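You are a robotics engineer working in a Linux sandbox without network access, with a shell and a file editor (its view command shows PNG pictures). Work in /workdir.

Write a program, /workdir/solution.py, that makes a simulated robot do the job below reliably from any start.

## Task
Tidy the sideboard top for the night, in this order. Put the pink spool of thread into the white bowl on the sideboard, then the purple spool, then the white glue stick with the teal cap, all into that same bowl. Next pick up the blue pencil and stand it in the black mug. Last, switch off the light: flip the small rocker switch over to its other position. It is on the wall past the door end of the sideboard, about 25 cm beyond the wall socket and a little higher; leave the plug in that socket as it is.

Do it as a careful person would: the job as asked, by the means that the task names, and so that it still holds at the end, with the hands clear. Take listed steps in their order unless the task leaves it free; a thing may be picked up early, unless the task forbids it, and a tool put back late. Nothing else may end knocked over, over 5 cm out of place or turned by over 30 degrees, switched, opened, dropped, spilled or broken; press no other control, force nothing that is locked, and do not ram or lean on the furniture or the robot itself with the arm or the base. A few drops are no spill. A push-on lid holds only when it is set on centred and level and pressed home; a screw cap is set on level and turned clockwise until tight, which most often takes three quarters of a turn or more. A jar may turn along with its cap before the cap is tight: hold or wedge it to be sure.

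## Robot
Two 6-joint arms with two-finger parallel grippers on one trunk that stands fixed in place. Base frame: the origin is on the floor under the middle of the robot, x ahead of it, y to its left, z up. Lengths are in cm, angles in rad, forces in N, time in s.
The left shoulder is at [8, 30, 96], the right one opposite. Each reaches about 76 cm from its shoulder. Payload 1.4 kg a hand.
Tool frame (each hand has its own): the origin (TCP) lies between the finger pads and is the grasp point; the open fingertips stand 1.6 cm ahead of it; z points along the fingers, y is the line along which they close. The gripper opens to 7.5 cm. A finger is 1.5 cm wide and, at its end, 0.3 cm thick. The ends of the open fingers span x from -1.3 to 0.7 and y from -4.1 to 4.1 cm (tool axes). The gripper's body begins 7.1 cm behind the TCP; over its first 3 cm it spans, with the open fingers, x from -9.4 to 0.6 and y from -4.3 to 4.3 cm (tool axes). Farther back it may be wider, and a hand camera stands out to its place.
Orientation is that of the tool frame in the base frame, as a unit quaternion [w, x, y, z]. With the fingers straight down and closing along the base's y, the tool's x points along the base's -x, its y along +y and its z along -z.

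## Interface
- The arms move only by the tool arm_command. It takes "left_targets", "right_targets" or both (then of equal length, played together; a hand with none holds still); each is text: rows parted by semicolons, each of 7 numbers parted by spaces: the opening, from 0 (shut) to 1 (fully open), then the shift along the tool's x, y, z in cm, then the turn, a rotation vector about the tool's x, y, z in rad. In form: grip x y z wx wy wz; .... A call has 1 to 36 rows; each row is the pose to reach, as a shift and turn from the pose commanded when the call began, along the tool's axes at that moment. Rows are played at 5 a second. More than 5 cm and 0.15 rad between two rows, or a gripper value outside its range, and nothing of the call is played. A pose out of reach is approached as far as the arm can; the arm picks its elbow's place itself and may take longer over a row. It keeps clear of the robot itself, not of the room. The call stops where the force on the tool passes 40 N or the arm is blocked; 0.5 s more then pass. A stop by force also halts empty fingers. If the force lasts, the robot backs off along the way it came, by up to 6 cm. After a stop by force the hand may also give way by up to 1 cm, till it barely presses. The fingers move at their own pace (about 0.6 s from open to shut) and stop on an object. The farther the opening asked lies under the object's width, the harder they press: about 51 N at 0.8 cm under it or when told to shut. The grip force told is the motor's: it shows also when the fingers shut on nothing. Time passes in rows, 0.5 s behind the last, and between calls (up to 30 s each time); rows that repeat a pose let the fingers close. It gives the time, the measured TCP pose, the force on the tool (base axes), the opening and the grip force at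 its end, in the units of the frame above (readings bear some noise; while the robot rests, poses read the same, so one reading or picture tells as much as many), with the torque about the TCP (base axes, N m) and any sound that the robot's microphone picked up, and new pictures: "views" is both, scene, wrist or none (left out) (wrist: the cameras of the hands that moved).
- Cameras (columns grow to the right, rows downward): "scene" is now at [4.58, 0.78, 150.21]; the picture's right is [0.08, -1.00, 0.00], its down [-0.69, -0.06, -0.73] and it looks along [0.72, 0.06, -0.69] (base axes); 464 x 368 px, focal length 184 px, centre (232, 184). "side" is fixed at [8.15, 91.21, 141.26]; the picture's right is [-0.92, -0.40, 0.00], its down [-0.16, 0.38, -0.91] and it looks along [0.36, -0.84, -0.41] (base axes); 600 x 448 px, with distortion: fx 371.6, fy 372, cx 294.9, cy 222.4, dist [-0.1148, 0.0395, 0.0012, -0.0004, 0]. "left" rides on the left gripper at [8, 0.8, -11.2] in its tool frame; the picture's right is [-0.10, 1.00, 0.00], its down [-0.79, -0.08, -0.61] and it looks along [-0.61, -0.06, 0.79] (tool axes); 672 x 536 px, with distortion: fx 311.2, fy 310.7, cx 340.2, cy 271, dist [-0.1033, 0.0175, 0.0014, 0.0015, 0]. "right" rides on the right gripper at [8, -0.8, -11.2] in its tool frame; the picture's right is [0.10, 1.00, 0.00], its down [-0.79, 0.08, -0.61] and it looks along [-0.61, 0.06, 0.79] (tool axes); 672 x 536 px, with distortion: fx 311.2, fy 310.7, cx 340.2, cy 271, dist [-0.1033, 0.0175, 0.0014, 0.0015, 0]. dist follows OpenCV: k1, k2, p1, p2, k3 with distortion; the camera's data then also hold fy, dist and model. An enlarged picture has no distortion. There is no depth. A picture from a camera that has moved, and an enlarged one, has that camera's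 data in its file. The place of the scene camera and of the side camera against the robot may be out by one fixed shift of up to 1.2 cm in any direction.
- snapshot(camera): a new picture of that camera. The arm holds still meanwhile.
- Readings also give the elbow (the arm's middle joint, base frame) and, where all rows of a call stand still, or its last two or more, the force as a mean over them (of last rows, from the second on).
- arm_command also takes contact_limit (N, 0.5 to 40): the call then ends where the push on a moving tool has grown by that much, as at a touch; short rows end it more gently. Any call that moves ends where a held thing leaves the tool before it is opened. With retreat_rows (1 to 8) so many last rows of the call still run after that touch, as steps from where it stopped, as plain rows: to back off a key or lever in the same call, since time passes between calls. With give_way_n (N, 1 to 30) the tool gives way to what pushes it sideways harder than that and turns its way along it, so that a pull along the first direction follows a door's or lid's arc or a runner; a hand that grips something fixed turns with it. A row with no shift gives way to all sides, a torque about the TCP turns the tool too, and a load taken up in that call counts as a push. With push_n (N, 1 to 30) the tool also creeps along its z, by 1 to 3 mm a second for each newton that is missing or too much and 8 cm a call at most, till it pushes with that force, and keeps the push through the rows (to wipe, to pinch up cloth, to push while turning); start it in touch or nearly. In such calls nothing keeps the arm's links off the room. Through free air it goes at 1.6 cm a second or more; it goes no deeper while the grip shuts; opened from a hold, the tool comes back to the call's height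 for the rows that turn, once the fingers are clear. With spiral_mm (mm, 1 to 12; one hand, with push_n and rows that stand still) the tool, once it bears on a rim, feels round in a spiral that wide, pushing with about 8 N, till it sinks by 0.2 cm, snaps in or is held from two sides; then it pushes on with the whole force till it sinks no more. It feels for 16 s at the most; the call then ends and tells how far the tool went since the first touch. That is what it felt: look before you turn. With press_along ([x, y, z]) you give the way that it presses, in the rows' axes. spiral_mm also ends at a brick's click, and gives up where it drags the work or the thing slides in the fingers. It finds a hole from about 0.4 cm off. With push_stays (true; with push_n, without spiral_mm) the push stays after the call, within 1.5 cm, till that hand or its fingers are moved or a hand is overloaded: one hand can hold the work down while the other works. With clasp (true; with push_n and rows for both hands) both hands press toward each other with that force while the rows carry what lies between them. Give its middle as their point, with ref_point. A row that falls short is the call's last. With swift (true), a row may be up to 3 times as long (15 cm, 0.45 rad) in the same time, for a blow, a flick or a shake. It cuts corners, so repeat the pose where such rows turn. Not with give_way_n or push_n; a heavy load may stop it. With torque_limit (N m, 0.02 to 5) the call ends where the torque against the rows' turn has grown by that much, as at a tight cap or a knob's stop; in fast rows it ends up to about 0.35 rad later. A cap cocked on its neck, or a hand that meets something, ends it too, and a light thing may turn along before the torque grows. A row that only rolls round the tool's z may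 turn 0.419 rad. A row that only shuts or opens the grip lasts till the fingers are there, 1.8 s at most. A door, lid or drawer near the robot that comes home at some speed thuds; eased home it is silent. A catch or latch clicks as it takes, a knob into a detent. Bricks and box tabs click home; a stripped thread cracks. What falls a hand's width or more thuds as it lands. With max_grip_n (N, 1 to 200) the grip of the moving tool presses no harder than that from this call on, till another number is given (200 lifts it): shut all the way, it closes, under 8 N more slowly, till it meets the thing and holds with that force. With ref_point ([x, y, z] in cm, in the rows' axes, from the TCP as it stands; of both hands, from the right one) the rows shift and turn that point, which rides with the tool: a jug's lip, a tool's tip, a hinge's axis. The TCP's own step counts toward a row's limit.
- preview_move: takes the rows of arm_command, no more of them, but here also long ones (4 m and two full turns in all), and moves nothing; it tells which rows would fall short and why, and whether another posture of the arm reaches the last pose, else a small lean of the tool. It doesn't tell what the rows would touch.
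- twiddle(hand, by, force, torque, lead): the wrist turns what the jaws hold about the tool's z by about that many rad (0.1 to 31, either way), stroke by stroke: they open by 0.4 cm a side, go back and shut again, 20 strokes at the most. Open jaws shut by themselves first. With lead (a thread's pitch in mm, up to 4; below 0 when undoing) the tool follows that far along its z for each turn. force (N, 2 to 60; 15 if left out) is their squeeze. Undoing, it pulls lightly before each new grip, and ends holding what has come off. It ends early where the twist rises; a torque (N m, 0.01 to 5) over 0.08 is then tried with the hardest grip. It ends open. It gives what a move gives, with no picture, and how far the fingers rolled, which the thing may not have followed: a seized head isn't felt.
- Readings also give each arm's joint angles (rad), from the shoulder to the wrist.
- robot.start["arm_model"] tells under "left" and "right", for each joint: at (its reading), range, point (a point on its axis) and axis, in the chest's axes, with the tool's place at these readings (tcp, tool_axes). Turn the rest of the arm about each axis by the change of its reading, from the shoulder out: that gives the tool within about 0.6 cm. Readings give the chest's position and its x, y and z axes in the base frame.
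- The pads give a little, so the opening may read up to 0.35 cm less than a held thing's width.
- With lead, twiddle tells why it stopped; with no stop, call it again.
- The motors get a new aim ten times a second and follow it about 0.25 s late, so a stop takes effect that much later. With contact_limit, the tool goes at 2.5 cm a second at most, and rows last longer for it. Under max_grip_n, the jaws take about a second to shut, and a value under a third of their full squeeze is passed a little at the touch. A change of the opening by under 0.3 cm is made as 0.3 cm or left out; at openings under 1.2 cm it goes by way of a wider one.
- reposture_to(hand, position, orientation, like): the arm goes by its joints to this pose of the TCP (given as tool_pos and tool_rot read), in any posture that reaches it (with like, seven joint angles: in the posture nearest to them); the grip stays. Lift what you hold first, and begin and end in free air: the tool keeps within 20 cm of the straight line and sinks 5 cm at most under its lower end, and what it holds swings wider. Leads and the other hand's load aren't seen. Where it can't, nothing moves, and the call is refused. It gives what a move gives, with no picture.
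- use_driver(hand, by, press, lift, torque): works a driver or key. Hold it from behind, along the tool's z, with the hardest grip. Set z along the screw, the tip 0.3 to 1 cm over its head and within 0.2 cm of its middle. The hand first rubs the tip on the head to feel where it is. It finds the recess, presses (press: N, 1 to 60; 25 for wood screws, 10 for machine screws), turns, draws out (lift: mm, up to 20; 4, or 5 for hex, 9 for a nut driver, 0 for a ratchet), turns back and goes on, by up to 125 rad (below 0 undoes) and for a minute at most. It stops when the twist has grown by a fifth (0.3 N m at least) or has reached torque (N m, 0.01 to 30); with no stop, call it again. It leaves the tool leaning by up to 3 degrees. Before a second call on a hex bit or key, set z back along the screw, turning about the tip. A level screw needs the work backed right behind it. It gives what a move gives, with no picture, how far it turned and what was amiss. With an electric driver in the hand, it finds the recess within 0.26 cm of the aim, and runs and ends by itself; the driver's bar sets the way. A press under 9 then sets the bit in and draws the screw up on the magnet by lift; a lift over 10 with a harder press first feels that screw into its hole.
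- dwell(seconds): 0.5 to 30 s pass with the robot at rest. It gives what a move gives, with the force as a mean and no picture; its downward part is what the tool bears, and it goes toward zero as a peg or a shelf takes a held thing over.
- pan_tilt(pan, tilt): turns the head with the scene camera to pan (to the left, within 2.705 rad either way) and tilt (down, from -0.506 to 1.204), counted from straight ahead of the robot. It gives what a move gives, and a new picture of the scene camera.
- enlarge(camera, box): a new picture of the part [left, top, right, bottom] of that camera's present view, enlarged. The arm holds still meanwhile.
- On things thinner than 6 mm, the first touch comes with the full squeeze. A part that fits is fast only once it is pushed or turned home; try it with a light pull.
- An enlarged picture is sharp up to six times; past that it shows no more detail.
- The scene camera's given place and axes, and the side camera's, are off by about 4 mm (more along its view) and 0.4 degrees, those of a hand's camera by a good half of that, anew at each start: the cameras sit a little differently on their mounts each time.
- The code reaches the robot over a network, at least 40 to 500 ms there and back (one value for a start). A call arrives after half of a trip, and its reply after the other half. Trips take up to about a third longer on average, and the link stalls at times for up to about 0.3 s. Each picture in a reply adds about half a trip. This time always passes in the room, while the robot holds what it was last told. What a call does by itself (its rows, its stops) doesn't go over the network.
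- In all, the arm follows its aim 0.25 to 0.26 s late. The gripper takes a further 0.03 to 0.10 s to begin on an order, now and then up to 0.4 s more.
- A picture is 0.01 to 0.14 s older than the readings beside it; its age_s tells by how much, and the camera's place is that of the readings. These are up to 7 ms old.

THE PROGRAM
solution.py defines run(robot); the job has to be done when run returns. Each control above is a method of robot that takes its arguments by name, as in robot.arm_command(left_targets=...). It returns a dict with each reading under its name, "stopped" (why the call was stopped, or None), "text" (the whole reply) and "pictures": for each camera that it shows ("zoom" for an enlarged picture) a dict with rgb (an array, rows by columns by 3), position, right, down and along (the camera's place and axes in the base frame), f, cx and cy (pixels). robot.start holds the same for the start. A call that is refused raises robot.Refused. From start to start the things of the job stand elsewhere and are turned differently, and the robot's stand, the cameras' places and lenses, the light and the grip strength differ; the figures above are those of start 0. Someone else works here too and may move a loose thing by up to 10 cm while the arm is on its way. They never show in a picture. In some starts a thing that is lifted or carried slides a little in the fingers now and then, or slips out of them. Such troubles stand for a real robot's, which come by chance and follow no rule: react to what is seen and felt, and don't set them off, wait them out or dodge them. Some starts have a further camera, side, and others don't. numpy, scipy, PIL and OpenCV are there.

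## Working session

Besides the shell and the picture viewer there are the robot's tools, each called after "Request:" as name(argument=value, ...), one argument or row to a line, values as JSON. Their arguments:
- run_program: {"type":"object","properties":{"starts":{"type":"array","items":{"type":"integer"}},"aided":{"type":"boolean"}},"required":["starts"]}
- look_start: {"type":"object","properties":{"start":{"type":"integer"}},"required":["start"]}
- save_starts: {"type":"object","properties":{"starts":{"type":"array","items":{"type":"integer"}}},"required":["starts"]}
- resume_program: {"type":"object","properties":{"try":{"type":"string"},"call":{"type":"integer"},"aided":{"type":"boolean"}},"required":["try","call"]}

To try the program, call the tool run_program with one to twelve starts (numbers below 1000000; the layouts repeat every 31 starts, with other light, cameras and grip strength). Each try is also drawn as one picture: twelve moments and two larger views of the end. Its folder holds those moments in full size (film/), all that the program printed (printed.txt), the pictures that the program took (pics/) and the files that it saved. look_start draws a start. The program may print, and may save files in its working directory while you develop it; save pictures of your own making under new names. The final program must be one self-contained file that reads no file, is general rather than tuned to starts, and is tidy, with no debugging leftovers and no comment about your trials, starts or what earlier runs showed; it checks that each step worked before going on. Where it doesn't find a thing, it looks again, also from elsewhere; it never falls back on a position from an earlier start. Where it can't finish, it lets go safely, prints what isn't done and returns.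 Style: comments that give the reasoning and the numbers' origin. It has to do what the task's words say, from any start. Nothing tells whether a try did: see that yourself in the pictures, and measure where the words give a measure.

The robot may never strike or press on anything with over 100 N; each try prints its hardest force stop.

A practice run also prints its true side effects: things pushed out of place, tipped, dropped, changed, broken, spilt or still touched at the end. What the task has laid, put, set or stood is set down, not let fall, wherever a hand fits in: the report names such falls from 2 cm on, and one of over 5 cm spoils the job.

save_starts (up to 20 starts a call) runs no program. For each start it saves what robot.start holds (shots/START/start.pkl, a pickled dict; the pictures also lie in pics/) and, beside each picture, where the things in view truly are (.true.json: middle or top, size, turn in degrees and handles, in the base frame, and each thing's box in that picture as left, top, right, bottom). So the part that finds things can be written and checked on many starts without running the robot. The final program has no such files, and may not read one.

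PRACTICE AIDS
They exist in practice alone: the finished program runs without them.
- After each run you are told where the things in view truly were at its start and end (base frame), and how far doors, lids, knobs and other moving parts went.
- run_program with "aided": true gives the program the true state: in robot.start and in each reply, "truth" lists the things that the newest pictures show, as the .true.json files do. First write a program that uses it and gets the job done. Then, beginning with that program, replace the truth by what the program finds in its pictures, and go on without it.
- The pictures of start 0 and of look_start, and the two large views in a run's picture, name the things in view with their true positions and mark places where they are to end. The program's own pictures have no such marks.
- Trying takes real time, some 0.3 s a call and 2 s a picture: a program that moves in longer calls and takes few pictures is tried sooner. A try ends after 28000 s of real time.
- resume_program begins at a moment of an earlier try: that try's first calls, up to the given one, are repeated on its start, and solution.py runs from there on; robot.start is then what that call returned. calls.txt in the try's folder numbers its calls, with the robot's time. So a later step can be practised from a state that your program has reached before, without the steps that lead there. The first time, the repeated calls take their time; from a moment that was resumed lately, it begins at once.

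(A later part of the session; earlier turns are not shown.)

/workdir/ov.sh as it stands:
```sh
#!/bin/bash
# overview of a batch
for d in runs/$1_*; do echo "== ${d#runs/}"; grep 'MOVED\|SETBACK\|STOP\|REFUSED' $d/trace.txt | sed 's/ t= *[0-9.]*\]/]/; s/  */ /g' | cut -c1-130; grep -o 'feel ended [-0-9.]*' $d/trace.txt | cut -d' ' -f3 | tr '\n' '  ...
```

Request:
run_program(
  starts=[46,45,47,48,49,50,51,52],
  aided=true,
)

```text
start 46: the program ran to its end; ended at 308 s after 192 calls; force stops 0; side effects: none; picture: runs/016_start46/film.png
truly, at the start (base frame, cm): thread spool middle [42.1, 0.3, 82.1], turned 85.0 degrees; finished blue flower bowl middle [54.0, 15.0, 83.0], turned 90.0 degrees; thread spool middle [47.8, 0.4, 82.1], turned -110.0 degrees; glue stick middle [43.1, 9.2, 84.8], turned 119.0 degrees; pencil middle [38.1, 22.3, 80.4], turned 90.0 degrees; mug middle [51.3, 41.8, 84.7], turned 118.0 degrees; light switch rocker middle [78.4, -30.0, 119.3], turned to 7.0 degrees (shut -7.0, open 7.0); iron heat dial middle [68.8, 14.5, 88.5], turned to 0.0 degrees (shut 0.0, open 270.0); iron middle [68.8, 16.0, 88.2], turned -90.0 degrees; silicone iron rest middle [68.8, 16.0, 80.3], turned -90.0 degrees; gift card middle [47.8, 67.0, 80.2], its own corners [[44.5, 73.6, 80.0], [43.6, 60.9, 80.0], [51.1, 60.4, 80.0], [52.0, 73.1, 80.0]], 100% lying open; iron cord middle [70.8, -7.7, 73.8]; top sideboard drawer middle [52.2, 62.0, 63.0], slid to 0.0 (shut 0.0, open 30.8); ink pad middle [67.8, 64.0, 80.8], turned -90.0 degrees
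truly, at the end (base frame, cm): thread spool middle [51.8, 14.7, 82.6], turned 98.0 degrees; finished blue flower bowl middle [54.0, 15.0, 83.0], turned 90.0 degrees; thread spool middle [55.3, 12.8, 82.6], turned -127.0 degrees; glue stick middle [55.6, 16.5, 85.3], turned 134.0 degrees; pencil middle [51.4, 43.0, 88.8], turned -65.0 degrees; mug middle [51.3, 41.8, 84.7], turned 118.0 degrees; light switch rocker middle [78.4, -30.0, 119.3], turned to -7.0 degrees (shut -7.0, open 7.0); gift card middle [47.8, 67.0, 80.2], its own corners [[44.5, 73.6, 80.0], [43.6, 60.9, 80.0], [51.1, 60.4, 80.0], [52.0, 73.1, 80.0]], 100% lying open
truly, parts that move: light switch rocker turns from -7 (shut) to 7 (open) degrees: 7 at the start, -7 to 7 on the way, -7 at the end; iron heat dial turns from 0 (shut) to 270 (open) degrees: 0 at the start, 0 to 0 on the way, 0 at the end; top sideboard drawer slides from 0 (shut) to 308 (open) mm: 0 at the start, 0 to 0 on the way, 0 at the end; right sideboard door turns from 0 (shut) to 108 (open) degrees: 0 at the start, 0 to 0 on the way, 0 at the end
All done.

start 45: the program ran to its end; ended at 268 s after 180 calls; force stops 0; side effects: none; picture: runs/016_start45/film.png
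truly, at the start (base frame, cm): thread spool middle [42.2, -5.6, 82.1], turned 82.0 degrees; finished blue flower bowl middle [49.0, 15.0, 83.0], turned 90.0 degrees; thread spool middle [49.2, -4.5, 82.1], turned -95.0 degrees; glue stick middle [40.2, 3.3, 84.8], turned -29.0 degrees; pencil middle [38.9, 20.4, 80.4], turned -89.0 degrees; mug middle [54.5, 46.2, 84.7], turned 4.0 degrees; light switch rocker middle [73.4, -30.0, 119.3], turned to 7.0 degrees (shut -7.0, open 7.0); iron heat dial middle [63.8, 14.5, 88.5], turned to 0.0 degrees (shut 0.0, open 270.0); iron middle [63.8, 16.0, 88.2], turned -90.0 degrees; silicone iron rest middle [63.8, 16.0, 80.3], turned -90.0 degrees; iron cord middle [65.8, -7.7, 73.8]; gift card middle [42.8, 67.0, 80.2], its own corners [[39.5, 73.6, 80.0], [38.6, 60.9, 80.0], [46.1, 60.4, 80.0], [47.0, 73.1, 80.0]], 100% lying open; ink pad middle [62.8, 64.0, 80.8], turned -90.0 degrees; top sideboard drawer middle [47.2, 62.0, 63.0], slid to 0.0 (shut 0.0, open 30.8); iron plug middle [73.8, -6.0, 104.0], turned -90.0 degrees
truly, at the end (base frame, cm): thread spool middle [46.5, 15.4, 82.6], turned 110.0 degrees; finished blue flower bowl middle [49.0, 15.0, 83.0], turned 90.0 degrees; thread spool middle [50.5, 13.0, 82.6], turned -142.0 degrees; glue stick middle [50.5, 17.0, 85.3], turned -7.0 degrees; pencil middle [51.6, 48.8, 88.8], turned -72.0 degrees; mug middle [54.5, 46.2, 84.7], turned 4.0 degrees; light switch rocker middle [73.4, -30.0, 119.3], turned to -7.0 degrees (shut -7.0, open 7.0); gift card middle [42.8, 67.0, 80.2], its own corners [[39.5, 73.6, 80.0], [38.6, 60.9, 80.0], [46.1, 60.4, 80.0], [47.0, 73.1, 80.0]], 100% lying open
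truly, parts that move: light switch rocker turns from -7 (shut) to 7 (open) degrees: 7 at the start, -7 to 7 on the way, -7 at the end; iron heat dial turns from 0 (shut) to 270 (open) degrees: 0 at the start, 0 to 0 on the way, 0 at the end; top sideboard drawer slides from 0 (shut) to 308 (open) mm: 0 at the start, 0 to 0 on the way, 0 at the end; right sideboard door turns from 0 (shut) to 108 (open) degrees: 0 at the start, 0 to 0 on the way, 0 at the end; hole punch lever turns from 0 (shut) to 16 (open) degrees: -0 at the start, -0 to -0 on the way, -0 at the end
All done.

start 47: the program ran to its end; ended at 263 s after 181 calls; force stops 0; side effects: none; picture: runs/016_start47/film.png
truly, at the start (base frame, cm): thread spool middle [45.8, 7.0, 82.1], turned -98.0 degrees; finished blue flower bowl middle [44.1, 19.2, 83.0], turned 91.0 degrees; thread spool middle [31.1, 5.9, 82.1], turned -1.0 degrees; glue stick middle [30.4, 10.9, 84.8], turned 39.0 degrees; pencil middle [33.5, 36.6, 80.4], turned 112.0 degrees; mug middle [50.4, 46.2, 84.7], turned 94.0 degrees; light switch rocker middle [68.4, -30.0, 119.3], turned to 7.0 degrees (shut -7.0, open 7.0); iron heat dial middle [58.8, 14.5, 88.5], turned to 0.0 degrees (shut 0.0, open 270.0); iron middle [58.8, 16.0, 88.2], turned -90.0 degrees; silicone iron rest middle [58.8, 16.0, 80.3], turned -90.0 degrees; iron cord middle [60.8, -7.7, 73.8]; gift card middle [37.8, 67.0, 80.2], its own corners [[34.5, 73.6, 80.0], [33.6, 60.9, 80.0], [41.1, 60.4, 80.0], [42.0, 73.1, 80.0]], 100% lying open; ink pad middle [57.8, 64.0, 80.8], turned -90.0 degrees; iron plug middle [68.8, -6.0, 104.0], turned -90.0 degrees; top sideboard drawer middle [42.2, 62.0, 63.0], slid to 0.0 (shut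 0.0, open 30.8)
truly, at the end (base frame, cm): thread spool middle [41.7, 19.0, 82.6], turned -16.0 degrees; finished blue flower bowl middle [44.1, 19.2, 83.0], turned 92.0 degrees; thread spool middle [45.4, 21.2, 82.6], turned -29.0 degrees; glue stick middle [45.3, 16.9, 85.3], turned 63.0 degrees; pencil middle [49.3, 45.9, 87.9], turned 130.0 degrees; mug middle [50.4, 46.2, 84.7], turned 94.0 degrees; light switch rocker middle [68.4, -30.0, 119.3], turned to -7.0 degrees (shut -7.0, open 7.0); gift card middle [37.8, 67.0, 80.2], its own corners [[34.5, 73.6, 80.0], [33.6, 60.9, 80.0], [41.1, 60.4, 80.0], [42.0, 73.1, 80.0]], 100% lying open; ink pad middle [57.8, 64.0, 80.8], turned -90.0 degrees
truly, parts that move: light switch rocker turns from -7 (shut) to 7 (open) degrees: 7 at the start, -7 to 7 on the way, -7 at the end; iron heat dial turns from 0 (shut) to 270 (open) degrees: 0 at the start, 0 to 0 on the way, 0 at the end; top sideboard drawer slides from 0 (shut) to 308 (open) mm: 0 at the start, 0 to 0 on the way, 0 at the end; right sideboard door turns from 0 (shut) to 108 (open) degrees: 0 at the start, 0 to 0 on the way, 0 at the end
All done.

start 48: the program ran to its end; ended at 268 s after 182 calls; force stops 0; side effects: none; picture: runs/016_start48/film.png
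truly, at the start (base frame, cm): thread spool middle [55.3, -14.9, 82.1], turned 19.0 degrees; finished blue flower bowl middle [49.0, 5.0, 83.0], turned 90.0 degrees; thread spool middle [47.1, -8.6, 82.1], turned 49.0 degrees; glue stick middle [35.4, -10.6, 84.8], turned 143.0 degrees; pencil middle [34.4, 19.4, 80.4], turned -87.0 degrees; mug middle [49.3, 31.5, 84.7], turned 57.0 degrees; light switch rocker middle [73.4, -40.0, 119.3], turned to 7.0 degrees (shut -7.0, open 7.0); gift card middle [42.8, 57.0, 80.2], its own corners [[39.5, 63.6, 80.0], [38.6, 50.9, 80.0], [46.1, 50.4, 80.0], [47.0, 63.1, 80.0]], 100% lying open; iron cord middle [65.8, -17.7, 73.8]; ink pad middle [62.8, 54.0, 80.8], turned -90.0 degrees; top sideboard drawer middle [47.2, 52.0, 63.0], slid to 0.0 (shut 0.0, open 30.8); silicone iron rest middle [63.8, 6.0, 80.3], turned -90.0 degrees; iron heat dial middle [63.8, 4.5, 88.5], turned to 0.0 degrees (shut 0.0, open 270.0); iron middle [63.8, 6.0, 88.2], turned -90.0 degrees; iron plug middle [73.8, -16.0, 104.0], turned -90.0 degrees; craft stamp middle [64.8, 66.0, 83.9], turned -90.0 degrees
truly, at the end (base frame, cm): thread spool middle [44.7, 11.6, 82.6], turned 36.0 degrees; finished blue flower bowl middle [46.5, 12.0, 83.0], turned 90.0 degrees; thread spool middle [48.0, 9.7, 82.6], turned 47.0 degrees; glue stick middle [48.5, 13.5, 85.3], turned 170.0 degrees; pencil middle [47.3, 31.5, 87.8], turned -58.0 degrees; mug middle [49.3, 31.5, 84.7], turned 57.0 degrees; light switch rocker middle [73.4, -40.0, 119.3], turned to -7.0 degrees (shut -7.0, open 7.0); gift card middle [42.8, 57.0, 80.2], its own corners [[39.5, 63.6, 80.0], [38.6, 50.9, 80.0], [46.1, 50.4, 80.0], [47.0, 63.1, 80.0]], 100% lying open;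 ink pad middle [62.8, 54.0, 80.8], turned -90.0 degrees; iron plug middle [73.8, -16.0, 104.0], turned -90.0 degrees
truly, parts that move: light switch rocker turns from -7 (shut) to 7 (open) degrees: 7 at the start, -7 to 7 on the way, -7 at the end; top sideboard drawer slides from 0 (shut) to 308 (open) mm: 0 at the start, 0 to 0 on the way, 0 at the end; iron heat dial turns from 0 (shut) to 270 (open) degrees: 0 at the start, 0 to 0 on the way, 0 at the end; right sideboard door turns from 0 (shut) to 108 (open) degrees: 0 at the start, 0 to 0 on the way, 0 at the end
All done.

start 49: the program ran to its end; ended at 328 s after 182 calls; force stops 0; side effects: none; picture: runs/016_start49/film.png
truly, at the start (base frame, cm): thread spool middle [45.5, -7.4, 82.1], turned 49.0 degrees; finished blue flower bowl middle [48.7, 8.3, 83.0], turned 3.0 degrees; thread spool middle [39.7, -9.8, 82.1], turned -99.0 degrees; glue stick middle [45.3, -13.8, 84.8], turned 100.0 degrees; pencil middle [35.0, 7.3, 80.4], turned -89.0 degrees; mug middle [64.2, 28.4, 84.7], turned 23.0 degrees; light switch rocker middle [73.4, -40.0, 119.3], turned to 7.0 degrees (shut -7.0, open 7.0); gift card middle [42.8, 57.0, 80.2], its own corners [[39.5, 63.6, 80.0], [38.6, 50.9, 80.0], [46.1, 50.4, 80.0], [47.0, 63.1, 80.0]], 100% lying open; iron cord middle [65.8, -17.7, 73.8]; ink pad middle [62.8, 54.0, 80.8], turned -90.0 degrees; top sideboard drawer middle [47.2, 52.0, 63.0], slid to 0.0 (shut 0.0, open 30.8); silicone iron rest middle [63.8, 6.0, 80.3], turned -90.0 degrees; iron heat dial middle [63.8, 4.5, 88.5], turned to 0.0 degrees (shut 0.0, open 270.0); iron middle [63.8, 6.0, 88.2], turned -90.0 degrees; iron plug middle [73.8, -16.0, 104.0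], turned -90.0 degrees; craft stamp middle [64.8, 66.0, 83.9], turned -90.0 degrees
truly, at the end (base frame, cm): thread spool middle [48.4, 6.1, 82.6], turned 68.0 degrees; finished blue flower bowl middle [48.7, 8.3, 83.0], turned 2.0 degrees; thread spool middle [50.7, 10.1, 82.6], turned -66.0 degrees; glue stick middle [46.5, 9.9, 85.3], turned 140.0 degrees; pencil middle [62.2, 30.6, 88.8], turned 97.0 degrees; mug middle [64.2, 28.4, 84.7], turned 23.0 degrees; light switch rocker middle [73.4, -40.0, 119.3], turned to -7.0 degrees (shut -7.0, open 7.0); gift card middle [42.8, 57.0, 80.2], its own corners [[39.5, 63.6, 80.0], [38.6, 50.9, 80.0], [46.1, 50.4, 80.0], [47.0, 63.1, 80.0]], 100% lying open; stained plywood gift tag middle [42.8, 74.0, 80.1], turned -81.0 degrees; iron plug middle [73.8, -16.0, 104.0], turned -90.0 degrees; ink pad middle [62.8, 54.0, 80.8], turned -90.0 degrees; iron cord middle [65.8, -17.7, 73.8]
truly, parts that move: light switch rocker turns from -7 (shut) to 7 (open) degrees: 7 at the start, -7 to 7 on the way, -7 at the end; top sideboard drawer slides from 0 (shut) to 308 (open) mm: 0 at the start, 0 to 0 on the way, 0 at the end; iron heat dial turns from 0 (shut) to 270 (open) degrees: 0 at the start, 0 to 0 on the way, 0 at the end; right sideboard door turns from 0 (shut) to 108 (open) degrees: 0 at the start, 0 to 0 on the way, 0 at the end
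All done.

start 50: the program ran to its end; ended at 288 s after 180 calls; force stops 0; side effects: none; picture: runs/016_start50/film.png
truly, at the start (base frame, cm): thread spool middle [48.4, -6.1, 82.1], turned -82.0 degrees; finished blue flower bowl middle [54.0, 10.0, 83.0], turned 90.0 degrees; thread spool middle [54.4, -9.6, 82.1], turned -116.0 degrees; glue stick middle [41.0, -2.3, 84.8], turned -15.0 degrees; pencil middle [40.9, 13.9, 80.4], turned 103.0 degrees; mug middle [59.4, 33.6, 84.7], turned 7.0 degrees; light switch rocker middle [78.4, -35.0, 119.3], turned to 7.0 degrees (shut -7.0, open 7.0); gift card middle [47.8, 62.0, 80.2], its own corners [[44.5, 68.6, 80.0], [43.6, 55.9, 80.0], [51.1, 55.4, 80.0], [52.0, 68.1, 80.0]], 100% lying open; iron heat dial middle [68.8, 9.5, 88.5], turned to 0.0 degrees (shut 0.0, open 270.0); silicone iron rest middle [68.8, 11.0, 80.3], turned -90.0 degrees; iron middle [68.8, 11.0, 88.2], turned -90.0 degrees; iron cord middle [70.8, -12.7, 73.8]; top sideboard drawer middle [52.2, 57.0, 63.0], slid to 0.0 (shut 0.0, open 30.8); ink pad middle [67.8, 59.0, 80.8], turned -90.0 degrees
truly, at the end (base frame, cm): thread spool middle [51.6, 10.0, 82.6], turned -75.0 degrees; finished blue flower bowl middle [54.0, 10.0, 83.0], turned 90.0 degrees; thread spool middle [55.3, 8.1, 82.6], turned -109.0 degrees; glue stick middle [55.1, 11.9, 85.3], turned 2.0 degrees; pencil middle [57.7, 36.3, 88.7], turned 115.0 degrees; mug middle [59.4, 33.6, 84.7], turned 7.0 degrees; light switch rocker middle [78.4, -35.0, 119.3], turned to -7.0 degrees (shut -7.0, open 7.0); gift card middle [47.8, 62.0, 80.2], its own corners [[44.5, 68.6, 80.0], [43.6, 55.9, 80.0], [51.1, 55.4, 80.0], [52.0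, 68.1, 80.0]], 100% lying open
truly, parts that move: light switch rocker turns from -7 (shut) to 7 (open) degrees: 7 at the start, -7 to 7 on the way, -7 at the end; iron heat dial turns from 0 (shut) to 270 (open) degrees: 0 at the start, 0 to 0 on the way, 0 at the end; top sideboard drawer slides from 0 (shut) to 308 (open) mm: 0 at the start, 0 to 0 on the way, 0 at the end; right sideboard door turns from 0 (shut) to 108 (open) degrees: 0 at the start, 0 to 0 on the way, 0 at the end
All done.

start 51: the program ran to its end; ended at 314 s after 179 calls; force stops 0; side effects: none; picture: runs/016_start51/film.png
truly, at the start (base frame, cm): thread spool middle [51.4, 0.1, 82.1], turned 90.0 degrees; finished blue flower bowl middle [49.0, 15.0, 83.0], turned 90.0 degrees; thread spool middle [36.2, -3.8, 82.1], turned -107.0 degrees; glue stick middle [36.3, 11.3, 84.8], turned 134.0 degrees; pencil middle [36.8, 32.6, 80.4], turned -126.0 degrees; mug middle [49.1, 34.2, 84.7], turned 90.0 degrees; light switch rocker middle [73.4, -30.0, 119.3], turned to 7.0 degrees (shut -7.0, open 7.0); iron heat dial middle [63.8, 14.5, 88.5], turned to 0.0 degrees (shut 0.0, open 270.0); iron middle [63.8, 16.0, 88.2], turned -90.0 degrees; silicone iron rest middle [63.8, 16.0, 80.3], turned -90.0 degrees; iron cord middle [65.8, -7.7, 73.8]; gift card middle [42.8, 67.0, 80.2], its own corners [[39.5, 73.6, 80.0], [38.6, 60.9, 80.0], [46.1, 60.4, 80.0], [47.0, 73.1, 80.0]], 100% lying open; ink pad middle [62.8, 64.0, 80.8], turned -90.0 degrees; top sideboard drawer middle [47.2, 62.0, 63.0], slid to 0.0 (shut 0.0, open 30.8); iron plug middle [73.8, -6.0, 104.0], turned -90.0 degrees
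truly, at the end (base frame, cm): thread spool middle [46.8, 15.1, 82.6], turned 131.0 degrees; finished blue flower bowl middle [49.0, 15.0, 83.0], turned 90.0 degrees; thread spool middle [50.0, 17.1, 82.6], turned 4.0 degrees; glue stick middle [50.3, 13.0, 85.3], turned 145.0 degrees; pencil middle [43.6, 29.3, 87.8], turned -110.0 degrees; mug middle [43.3, 29.2, 84.7], turned 95.0 degrees; light switch rocker middle [73.4, -30.0, 119.3], turned to -7.0 degrees (shut -7.0, open 7.0); gift card middle [42.8, 67.0, 80.2], its own corners [[39.5, 73.6, 80.0], [38.6, 60.9, 80.0], [46.1, 60.4, 80.0], [47.0, 73.1, 80.0]], 100% lying open
truly, parts that move: light switch rocker turns from -7 (shut) to 7 (open) degrees: 7 at the start, -7 to 7 on the way, -7 at the end; iron heat dial turns from 0 (shut) to 270 (open) degrees: 0 at the start, 0 to 0 on the way, 0 at the end; top sideboard drawer slides from 0 (shut) to 308 (open) mm: 0 at the start, 0 to 0 on the way, 0 at the end; right sideboard door turns from 0 (shut) to 108 (open) degrees: 0 at the start, 0 to 0 on the way, 0 at the end
All done.

start 52: the program ran to its end; ended at 296 s after 199 calls; force stops 0; side effects: none; picture: runs/016_start52/film.png
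truly, at the start (base frame, cm): thread spool middle [38.0, -3.7, 82.1], turned -60.0 degrees; finished blue flower bowl middle [44.0, 10.0, 83.0], turned 90.0 degrees; thread spool middle [43.4, -4.9, 82.1], turned 50.0 degrees; glue stick middle [34.0, 3.2, 84.8], turned -103.0 degrees; pencil middle [33.3, 27.3, 80.4], turned 107.0 degrees; mug middle [49.2, 34.2, 84.7], turned 104.0 degrees; light switch rocker middle [68.4, -35.0, 119.3], turned to 7.0 degrees (shut -7.0, open 7.0); iron heat dial middle [58.8, 9.5, 88.5], turned to 0.0 degrees (shut 0.0, open 270.0); silicone iron rest middle [58.8, 11.0, 80.3], turned -90.0 degrees; iron middle [58.8, 11.0, 88.2], turned -90.0 degrees; iron cord middle [60.8, -12.7, 73.8]; gift card middle [37.8, 62.0, 80.2], its own corners [[34.5, 68.6, 80.0], [33.6, 55.9, 80.0], [41.1, 55.4, 80.0], [42.0, 68.1, 80.0]], 100% lying open; ink pad middle [57.8, 59.0, 80.8], turned -90.0 degrees; iron plug middle [68.8, -11.0, 104.0], turned -90.0 degrees; top sideboard drawer middle [42.2, 57.0, 63.0], slid to 0.0 (shut 0.0, open 30.8)
truly, at the end (base frame, cm): thread spool middle [41.9, 11.1, 82.6], turned -56.0 degrees; finished blue flower bowl middle [44.0, 10.0, 83.0], turned 90.0 degrees; thread spool middle [43.9, 7.4, 82.6], turned 56.0 degrees; glue stick middle [46.2, 10.6, 85.3], turned -107.0 degrees; pencil middle [49.8, 34.5, 87.9], turned 74.0 degrees; mug middle [49.2, 34.2, 84.7], turned 104.0 degrees; light switch rocker middle [68.4, -35.0, 119.3], turned to -7.0 degrees (shut -7.0, open 7.0); gift card middle [37.8, 62.0, 80.2], its own corners [[34.5, 68.6, 80.0], [33.6, 55.9, 80.0], [41.1, 55.4, 80.0], [42.0, 68.1, 80.0]], 100% lying open; stained plywood gift tag middle [37.8, 79.0, 80.1], turned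 -81.0 degrees; ink pad middle [57.8, 59.0, 80.8], turned -90.0 degrees; iron plug middle [68.8, -11.0, 104.0], turned -90.0 degrees
truly, parts that move: light switch rocker turns from -7 (shut) to 7 (open) degrees: 7 at the start, -7 to 7 on the way, -7 at the end; iron heat dial turns from 0 (shut) to 270 (open) degrees: 0 at the start, 0 to 0 on the way, 0 at the end; top sideboard drawer slides from 0 (shut) to 308 (open) mm: 0 at the start, 0 to 0 on the way, 0 at the end; right sideboard door turns from 0 (shut) to 108 (open) degrees: 0 at the start, 0 to 0 on the way, 0 at the end
Setback with the purple spool: the purple spool is no longer where it was
All done.
```

```bash
cd /workdir && ./ov.sh 016 | cut -c1-200 | head -60; wc -l dev/p1_sight.py dev/p2_job.py
```

```text
== 016_start45
[150] MOVED pencil [51.9, 48.2, 89.1] [51.6, 48.8, 88.8] z [80.6, 97.5] [80.6, 97.1] tilt 94
0.35 0.58 0.04 -0.61 0.40 -0.15 
== 016_start46
[ 28] MOVED pink spool [42.1, 0.3, 82.1] [42.0, 0.0, 82.2] z [80.0, 84.3] [80.0, 84.4] tilt 1
[ 53] MOVED purple spool [47.8, 0.4, 82.1] [56.1, -2.6, 82.1] z [80.0, 84.3] [80.0, 84.3] tilt 0
[ 71] MOVED purple spool [56.1, -2.6, 82.1] [56.0, -3.0, 82.2] z [80.0, 84.3] [80.0, 84.3] tilt 0
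[ 88] MOVED purple spool [55.5, 13.0, 82.7] [55.3, 12.8, 82.6] z [80.5, 84.9] [80.5, 84.8] tilt 0
[105] MOVED glue stick [43.1, 9.2, 84.8] [43.0, 8.9, 84.9] z [80.0, 89.7] [80.0, 89.7] tilt 0
[162] MOVED pencil [51.9, 42.4, 89.1] [51.4, 43.0, 88.8] z [80.6, 97.6] [80.6, 97.1] tilt 98
0.07 0.08 0.06 -0.15 0.15 0.02 
== 016_start47
[151] MOVED pencil [50.6, 45.8, 89.1] [50.1, 46.9, 88.4] z [80.7, 97.5] [80.6, 96.1] tilt 81
[152] MOVED pencil [50.1, 46.9, 88.4] [49.0, 46.4, 88.5] z [80.6, 96.1] [80.7, 96.4] tilt 88
[153] MOVED pencil [49.0, 46.4, 88.5] [49.3, 45.9, 87.9] z [80.7, 96.4] [80.6, 95.1] tilt 85
0.25 0.10 0.13 -0.19 -0.84 -0.13 
== 016_start48
[ 18] MOVED bowl [49.0, 5.0, 83.0] [46.5, 12.0, 83.0] z [80.0, 86.1] [80.0, 86.1] tilt 0
[ 46] MOVED pink spool [44.4, 11.0, 82.8] [44.9, 11.3, 82.6] z [80.4, 85.2] [80.5, 84.8] tilt 0
[ 66] MOVED purple spool [47.1, -8.6, 82.1] [46.9, -8.9, 82.1] z [80.0, 84.3] [80.0, 84.3] tilt 0
[ 98] MOVED glue stick [35.4, -10.6, 84.8] [35.3, -11.0, 84.9] z [80.0, 89.7] [80.0, 89.8] tilt 1
[130] MOVED pencil [34.4, 19.4, 80.4] [35.0, 19.4, 80.4] z [80.0, 80.8] [79.9, 80.9] tilt 22
[152] MOVED pencil [48.6, 31.5, 89.1] [47.8, 32.6, 88.4] z [80.6, 97.5] [80.5, 96.3] tilt 104
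[153] MOVED pencil [47.8, 32.6, 88.4] [47.3, 31.5, 87.8] z [80.5, 96.3] [80.5, 95.0] tilt 123
0.29 0.13 -0.57 0.01 -0.12 -0.17 
== 016_start49
[ 79] MOVED pink spool [48.7, 6.4, 82.6] [48.4, 6.1, 82.6] z [80.5, 84.8] [80.5, 84.8] tilt 0
[ 95] MOVED glue stick [45.3, -13.8, 84.8] [45.2, -13.5, 84.8] z [80.0, 89.7] [80.0, 89.7] tilt 0
[109] MOVED glue stick [46.5, 9.9, 85.7] [46.5, 9.9, 85.3] z [80.8, 90.5] [80.5, 90.2] tilt 0
[150] MOVED pencil [62.6, 29.7, 89.1] [62.2, 30.6, 88.8] z [80.7, 97.6] [80.7, 96.9] tilt 91
0.27 -0.07 -0.28 -0.33 -0.03 0.38 
== 016_start50
[ 43] MOVED pink spool [52.0, 10.0, 82.8] [51.6, 9.9, 82.6] z [80.4, 85.2] [80.5, 84.8] tilt 0
[128] MOVED pencil [40.9, 13.9, 80.4] [40.3, 13.8, 80.4] z [80.0, 80.8] [79.9, 80.9] tilt 22
[149] MOVED pencil [58.7, 35.3, 89.1] [57.7, 36.3, 88.7] z [80.7, 97.6] [80.7, 96.8] tilt 90
0.24 0.03 0.18 -0.55 -0.99 0.28 
== 016_start51
[ 45] MOVED mug [49.1, 34.2, 84.7] [43.2, 29.4, 84.7] z [80.0, 89.5] [80.0, 89.5] tilt 0
[126] MOVED pencil [36.8, 32.6, 80.4] [38.4, 31.7, 80.4] z [79.9, 80.8] [80.0, 80.9] tilt 6
[149] MOVED pencil [43.4, 29.2, 89.1] [43.6, 29.4, 87.8] z [80.6, 97.5] [80.5, 95.1] tilt 98
0.01 0.26 0.24 -0.21 0.59 -0.00 
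== 016_start52
[ 53] MOVED purple spool [43.4, -4.9, 82.1] [33.8, -2.6, 82.1] z [80.0, 84.3] [80.0, 84.3] tilt 0
[ 59] SETBACK inspect the purple spool is no longer where it was
[167] MOVED pencil [49.2, 34.0, 89.1] [49.8, 34.5, 87.9] z [80.6, 97.6] [80.6, 95.1] tilt 74
0.13 0.59 -1.19 -0.05 -0.34 0.51 
  634 dev/p1_sight.py
 1057 dev/p2_job.py
 1691 total
```

```bash
cd /workdir && sed -n 1,330p dev/p1_sight.py
```

```text
"""Tidy the sideboard: spools and glue stick into the bowl, pencil into the mug, light off.

The head camera surveys the top before every step and checks it afterwards. It is good to
about 1.5 cm, so the last centimetres are steered by the hand's own camera. The hand is truly
turned by several degrees against its readings; the room's straight edges tell by how much.
Lengths are in cm and angles in rad, in the base frame, unless a comment says otherwise.
"""
from copy import copy
from dataclasses import dataclass, replace
from itertools import combinations_with_replacement, product

import cv2
import numpy as np
from scipy.spatial.transform import Rotation

UP = np.array([0.0, 0.0, 1.0])
TOP = 80.0  # the sideboard's height
DRIFT = 2.0  # a hand's error changes by less than this from one posture to another


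@dataclass(frozen=True)
class Shape:
    """A round thing's measured size, and the colour by which it is told."""
    radius: float
    length: float
    hue: tuple = ()  # degrees, from and to, after white balance
    saturations: tuple = ()  # the least that counts as that colour; each of them is tried
    parts: tuple = ()  # (radius, from, to) along the axis from the middle; the coloured one first


PINK, PURPLE, GLUE = "pink spool", "purple spool", "glue stick"
PENCIL, BOWL, MUG, SWITCH = "pencil", "bowl", "mug", "light switch"
ORDER = (PINK, PURPLE, GLUE, PENCIL)
SPOOL_PARTS = ((1.24, -1.65, 1.65), (1.4, 1.7, 2.15), (1.4, -2.15, -1.7))
SHAPES = {
    PINK: Shape(1.4, 4.3, (315, 353), (0.22,), SPOOL_PARTS),
    PURPLE: Shape(1.4, 4.3, (246, 300), (0.25,), SPOOL_PARTS),
    # The iron has the cap's hue, but a saturation under 0.38 where the cap has 0.45 and more.
    GLUE: Shape(1.25, 9.7, (160, 205), (0.3, 0.37, 0.43), ((1.2, 1.05, 4.75), (1.2, -4.85, 1.05))),
    PENCIL: Shape(0.4, 17.2, (208, 240), (0.22, 0.1)),  # a glint may bleach half of it
    BOWL: Shape(7.05, 6.1),
    MUG: Shape(3.85, 9.5),
}
SPOOL_BORE = 0.32  # its radius
IRON_BODY, IRON_HANDLE = 8.5, 15.7  # heights; the handle lies 3.5 cm within the body's outline
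BOWL_PROFILE = np.array([(0, 0.45), (4.2, 0.55), (6.0, 3.3), (6.9, 6.1)])  # inside: radius, height
BOWL_FLOOR = MUG_FLOOR = 0.5  # height of their inner floors
MUG_INSIDE = 3.5  # its inner radius
MUG_HANDLE = 7.7  # how far the handle stands out from the mug's axis
PENCIL_PAINT = 13.5  # length of the blue part, which ends 1.6 cm short of the point
PLATE = 8.4  # side of the switch's square plate
ROCKER = (4.3, 5.5)  # the rocker's width and height
ROCKER_PROUD = 0.9  # how far its middle stands out from the plate


@dataclass(frozen=True)
class Thing:
    """Where a thing is. The axis points to a glue stick's cap and to a pencil's point."""
    centre: np.ndarray
    axis: np.ndarray
    score: float = 1.0  # how well the picture matched, 0 to 1

    def shifted(self, shift):
        return replace(self, centre=self.centre + shift)

    def placed(self, position, axes):
        """A thing that is given in tool axes, in the base frame."""
        return Thing(position + axes @ self.centre, axes @ self.axis)

    @property
    def upright(self):
        return abs(self.axis[2]) > 0.9


def best_of(things):
    return max(filter(None, things), key=lambda thing: thing.score, default=None)


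class Setback(Exception):
    """A step went wrong in a way that a fresh look and a new attempt may mend."""


# ---------------------------------------------------------------- geometry

def norm(vectors):
    return np.linalg.norm(vectors, axis=-1)


def unit(vectors):
    return vectors / np.maximum(norm(vectors), 1e-9)[..., None]


def flat(vectors):
    return vectors * np.array([1.0, 1.0, 0.0])


def heading(angle):
    return np.stack([np.cos(angle), np.sin(angle), np.zeros_like(angle)], -1)


def bearing(vectors):
    return np.arctan2(vectors[..., 1], vectors[..., 0])


def turn(rotation_vector):
    return Rotation.from_rotvec(rotation_vector).as_matrix()


def turn_vector(matrix):
    return Rotation.from_matrix(matrix).as_rotvec()


def grid(*values):
    """All combinations of the values, one array for each argument."""
    return [column.ravel() for column in np.meshgrid(*values, indexing="ij")]


def hand_axes(yaw, tilt):
    """Tool axes that close level, the fingers swung from straight down by tilt towards yaw."""
    angles = np.stack(np.broadcast_arrays(yaw, -tilt), -1)
    return Rotation.from_euler("ZY", angles).as_matrix() @ np.diag([-1.0, 1.0, -1.0])


HAND_CAMERA = np.array([8.0, 0.0, -11.2])  # in tool axes


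def hand_spheres(opening):
    """The hand as spheres (x, y, z, radius) in tool axes: left finger, right finger, the rest."""
    finger = []
    for back in np.arange(0.15, 8.5, 0.8):
        # A finger is a wedge: flat on the camera's side, widening at 42 degrees on the other,
        # and thickening from 0.3 cm at the tip to 2.6 cm at the root.
        radius = min(0.15 + 0.16 * back, 1.3)
        far = -9.7 if back > 7 else -0.8 - 0.9 * back
        for x in np.linspace(0.7 - radius, far + radius, 2 + int(back / 1.6)):
            finger.append((x, opening / 2 + radius, 1.6 - back, radius))
    finger = np.array(finger)
    body = [(x, y, -8.6, 1.5) for x in (-7.9, -5.6, -3.2, -0.9) for y in (-2.8, 0, 2.8)]
    body += [(0.0, y, -7.2, 0.9) for y in (-3.4, -1.7, 0, 1.7, 3.4)]
    wrist = [(-4.4, 0, -12.5, 3.2), (-4.4, 0, -17.5, 5.0), (-4.4, 0, -23.0, 6.5)]
    camera = [(x, 0, -12.6, 0.9) for x in (0, 2, 4, 6)] + [(8.6, 0, -12.4, 2.4)]
    return finger, finger * [1, -1, 1, 1], np.array(body + wrist + camera)


def thing_spheres(name, thing):
    """A cylinder as spheres: small ones round the edges of its ends, large ones along it."""
    shape, half = SHAPES[name], SHAPES[name].length / 2
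    across = unit(np.cross(thing.axis, [0.3, 0.9, 0.1]))
    ring = turn(np.outer(np.arange(8) * np.pi / 4, thing.axis)) @ across * shape.radius
    spheres = [(*(thing.centre + end * thing.axis + offset), 0.0)
               for end in (-half, half) for offset in ring]
    for along in np.linspace(-1, 1, int(shape.length)) * (half - shape.radius):
        spheres.append((*(thing.centre + along * thing.axis), shape.radius))
    return np.array(spheres)


# ---------------------------------------------------------------- pictures

class View:
    """A picture without lens distortion, and the camera that took it."""

    def __init__(self, picture):
        self.rgb = picture["rgb"]
        self.position = np.array(picture["position"], float)
        axes = np.column_stack([picture["right"], picture["down"], picture["along"]])
        self.axes = Rotation.from_matrix(axes).as_matrix()
        self.raw_size = np.array(self.rgb.shape[1::-1])
        self.lens = np.array([[picture["f"], 0, picture["cx"] - 0.5],
                              [0, picture.get("fy", picture["f"]), picture["cy"] - 0.5],
                              [0, 0, 1.0]])
        self.raw_lens = self.lens.copy()
        self.distortion = np.array(picture.get("dist", np.zeros(5)), float)
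        self.blind = np.zeros(self.rgb.shape[:2], np.uint8)  # where the room isn't seen
        if self.distortion.any():
            margin = self.raw_size // 16  # straightened, the picture is that much larger
            self.lens[:2, 2] += margin
            maps = cv2.initUndistortRectifyMap(self.raw_lens, self.distortion, None, self.lens,
                                               tuple(self.raw_size + 2 * margin), cv2.CV_32FC1)
            self.rgb = cv2.remap(self.rgb, *maps, cv2.INTER_LINEAR, None, cv2.BORDER_REPLICATE)
            self.blind = cv2.remap(self.blind, *maps, cv2.INTER_NEAREST, None,
                                   cv2.BORDER_CONSTANT, 1)
        self.hsv = self._balanced_hsv()

    def _balanced_hsv(self):
        """Top and walls are white, so the brightest unclipped pixels show the colour cast."""
        pixels = self.rgb[::4, ::4].reshape(-1, 3).astype(float)
        pale = pixels[(pixels.max(1) < 250) & (pixels.min(1) > 0.65 * pixels.max(1))]
        white = np.ones(3) * 255
        if len(pale) > 50:
            white = np.median(pale[pale.sum(1) >= np.percentile(pale.sum(1), 60)], 0)
        smooth = cv2.GaussianBlur(self.rgb.astype(np.float32), (0, 0), 0.7)
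        return cv2.cvtColor((smooth / np.maximum(white, 1)).astype(np.float32), cv2.COLOR_RGB2HSV)

    def coloured(self, shape, saturation):
        """Pixels of a thing's colour, out to where half of that colour is left."""
        hue, share, value = cv2.split(self.hsv)
        chroma = share * value * ((hue > shape.hue[0]) & (hue < shape.hue[1]))
        core = chroma * ((share > saturation) & (chroma > 0.08))  # near black, hue is only noise
        # Blur mixes chroma in proportion, so half of the chroma nearby marks the true edge.
        near = cv2.dilate(core, np.ones((3, 3))) > 0
        return near & (chroma > 0.5 * cv2.dilate(core, np.ones((5, 5))))

    def pixels_of(self, shape, saturation):
        return np.argwhere(self.coloured(shape, saturation))[:, ::-1].astype(float)

    def project(self, points):
        seen = (points - self.position) @ self.axes @ self.lens.T
        return seen[..., :2] / np.maximum(seen[..., 2:], 0.1)

    def rays(self, pixels):
        pixels = np.concatenate([pixels, np.ones_like(pixels[..., :1])], -1)
        return unit(pixels @ np.linalg.inv(self.lens).T @ self.axes.T)

    def at_height(self, pixels, height):
        """Where the pixels' rays meet a level plane; far away if they never do."""
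        rays = self.rays(pixels)
        reach = (height - self.position[2]) / np.where(rays[..., 2] == 0, 1e-9, rays[..., 2])
        return self.position + rays * np.where(reach > 0, reach, 1e4)[..., None]

    def sample(self, image, points, outside):
        pixels = np.clip(self.project(points), -9, 9999).astype(np.float32)[None]
        return cv2.remap(image, pixels, None, cv2.INTER_NEAREST, None, cv2.BORDER_CONSTANT,
                         outside)[0]

    def box_round(self, centre, half):
        """The box, in the camera's own pixels, that holds a block with these half sizes."""
        corners = centre + np.array(list(product((-1, 1), repeat=3))) * half
        local = (corners - self.position) @ self.axes
        local[:, 2] = np.maximum(local[:, 2], 1)
        pixels = cv2.projectPoints(local, np.zeros(3), np.zeros(3), self.raw_lens,
                                   self.distortion)[0][:, 0]
        low = np.clip(pixels.min(0), 0, self.raw_size - 24)
        high = np.clip(pixels.max(0), low + 24, self.raw_size)
        return [int(value) for value in (*low, *high)]

    def mask_out(self, spheres):
        """Mark the outline of these spheres (base frame) as blind."""
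        depth = (spheres[:, :3] - self.position) @ self.axes[:, 2]
        spheres, depth = spheres[depth > 2], depth[depth > 2]
        if len(spheres):
            size = (spheres[:, 3] + 0.25) * self.lens[0, 0] / depth  # 0.25: the mount's play
            ring = heading(np.arange(8) * np.pi / 4)[:, :2]
            points = self.project(spheres[:, :3])[:, None] + size[:, None, None] * ring
            hull = cv2.convexHull(points.reshape(-1, 2).astype(np.int32))
            cv2.fillConvexPoly(self.blind, hull, 1)

    def flattened(self, origin, first, second, half, cell):
        """The picture and its blind parts as they lie on a plane, and each cell's place."""
        count = np.ceil(np.array(half) / cell).astype(int)
        corner = origin - cell * (count[0] * first + count[1] * second)
        plane = np.column_stack([cell * first, cell * second, corner - self.position])
        to_picture = self.axes.T @ plane
        size, flags = tuple(2 * count + 1), cv2.INTER_LINEAR | cv2.WARP_INVERSE_MAP
        image = cv2.warpPerspective(self.rgb.astype(np.float32), self.lens @ to_picture, size,
                                    flags=flags, borderMode=cv2.BORDER_REPLICATE)
        blind = cv2.warpPerspective(self.blind.astype(np.float32), self.lens @ to_picture, size,
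                                    flags=flags, borderValue=1) > 0
        cells = np.dstack([*np.meshgrid(*map(np.arange, size)), np.ones(size[::-1])])
        return image, blind | (cells @ to_picture[2] < 1), self.position + cells @ plane.T


def align_with_room(view, room, guesses, spread):
    """The turn of the camera that makes the picture's edges run along the room's three axes.

    An edge runs along an axis when the plane through it and the camera holds that axis. The
    best of the guessed rotation vectors is refined, and returned with its covariance. Spread
    is the covariance beforehand; it holds the turn down about axes on which edges say little.
    """
    nothing_learnt, stiffness = (np.zeros(3), np.eye(3)), np.linalg.inv(spread)
    grey = (255 * (cv2.cvtColor(view.rgb, cv2.COLOR_RGB2GRAY) / 255) ** 0.6).astype(np.uint8)
    found = cv2.createLineSegmentDetector(quant=1.0).detect(grey)[0]
    if found is None:
        return nothing_learnt
    ends = found.reshape(-1, 2, 2).astype(float)
    length = norm(ends[:, 1] - ends[:, 0])
    column, row = np.clip(ends.mean(1), 0, np.array(grey.shape[::-1]) - 1).astype(int).T
    keep = (length > 22) & (cv2.dilate(view.blind, np.ones((9, 9)))[row, column] == 0)
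    rays, length = view.rays(ends[keep]), length[keep]
    if len(length) < 8:
        return nothing_learnt
    normals = unit(np.cross(rays[:, 0], rays[:, 1]))
    # An edge's ends are good to 0.3 px; the coarse search also allows for its 1 degree steps.
    miss = np.abs(room.T @ turn(guesses) @ normals.T).min(1)
    votes = (length * np.exp(-0.5 * (miss / np.hypot(0.6 / length, 0.008)) ** 2)).sum(1)
    votes *= np.exp(-0.02 * (guesses @ stiffness * guesses).sum(1))
    correction = turn(guesses[votes.argmax()])
    noise = np.hypot(0.3 / length, 0.002)
    for cutoff in (3.0,) * 5 + (1.5,) * 7:
        turned = normals @ correction.T
        axis = room.T[np.abs(turned @ room).argmin(1)]
        miss, slope = (turned * axis).sum(1), np.cross(turned, axis)
        weighted = slope.T / (noise * (1 + (miss / noise / cutoff) ** 2)) ** 2
        step = np.linalg.solve(weighted @ slope + stiffness,
                               weighted @ miss + stiffness @ turn_vector(correction))
        correction = turn(-step) @ correction
    # However many edges agree, the lens and the mount leave some 0.15 degrees.
    return (turn_vector(correction),
            np.linalg.inv(weighted @ slope + np.eye(3)) + np.radians(0.15) ** 2 * np.eye(3))


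# ---------------------------------------------------------------- finding things

def ray_entry(origin, rays, thing, part):
    """How far along each ray it enters one cylindrical part of a thing; inf if it doesn't."""
    radius, start, end = part
    offset = origin - thing.centre
    height, climb = offset @ thing.axis, rays @ thing.axis + 1e-9
    offset, across = offset - height * thing.axis, rays - np.outer(climb, thing.axis)
    a, b = (across ** 2).sum(1) + 1e-12, across @ offset
    root = np.sqrt(np.maximum(b * b - a * (offset @ offset - radius ** 2), 0))
    lids = (start - height) / climb, (end - height) / climb
    entry = np.maximum((-b - root) / a, np.minimum(*lids))
    return np.where(entry < np.minimum((-b + root) / a, np.maximum(*lids)), entry, np.inf)


class Patch:
    """One blob of a thing's colour, against which poses of that thing are tried."""

    def __init__(self, view, shape, blob):
        self.view, self.shape = view, shape
        left, top, width, height = cv2.boundingRect(blob)
        side = 1.1 * max(width, height)  # leaves room for a part that is hidden
        steps = np.linspace(-side, side, int(np.clip(2 * side, 50, 150)))
        pixels = np.column_stack(grid(left + width / 2 + steps, top + height / 2 + steps))
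        lookup = pixels.astype(np.float32)[None]
        self.seen = cv2.remap(blob.astype(np.float32), lookup, None, cv2.INTER_LINEAR)[0] > 0.5
        blind = cv2.remap(view.blind, lookup, None, cv2.INTER_NEAREST, None,
                          cv2.BORDER_CONSTANT, 1)[0]
        self.open = self.seen | (blind == 0)
        self.pixels, self.rays = pixels, view.rays(pixels)
```

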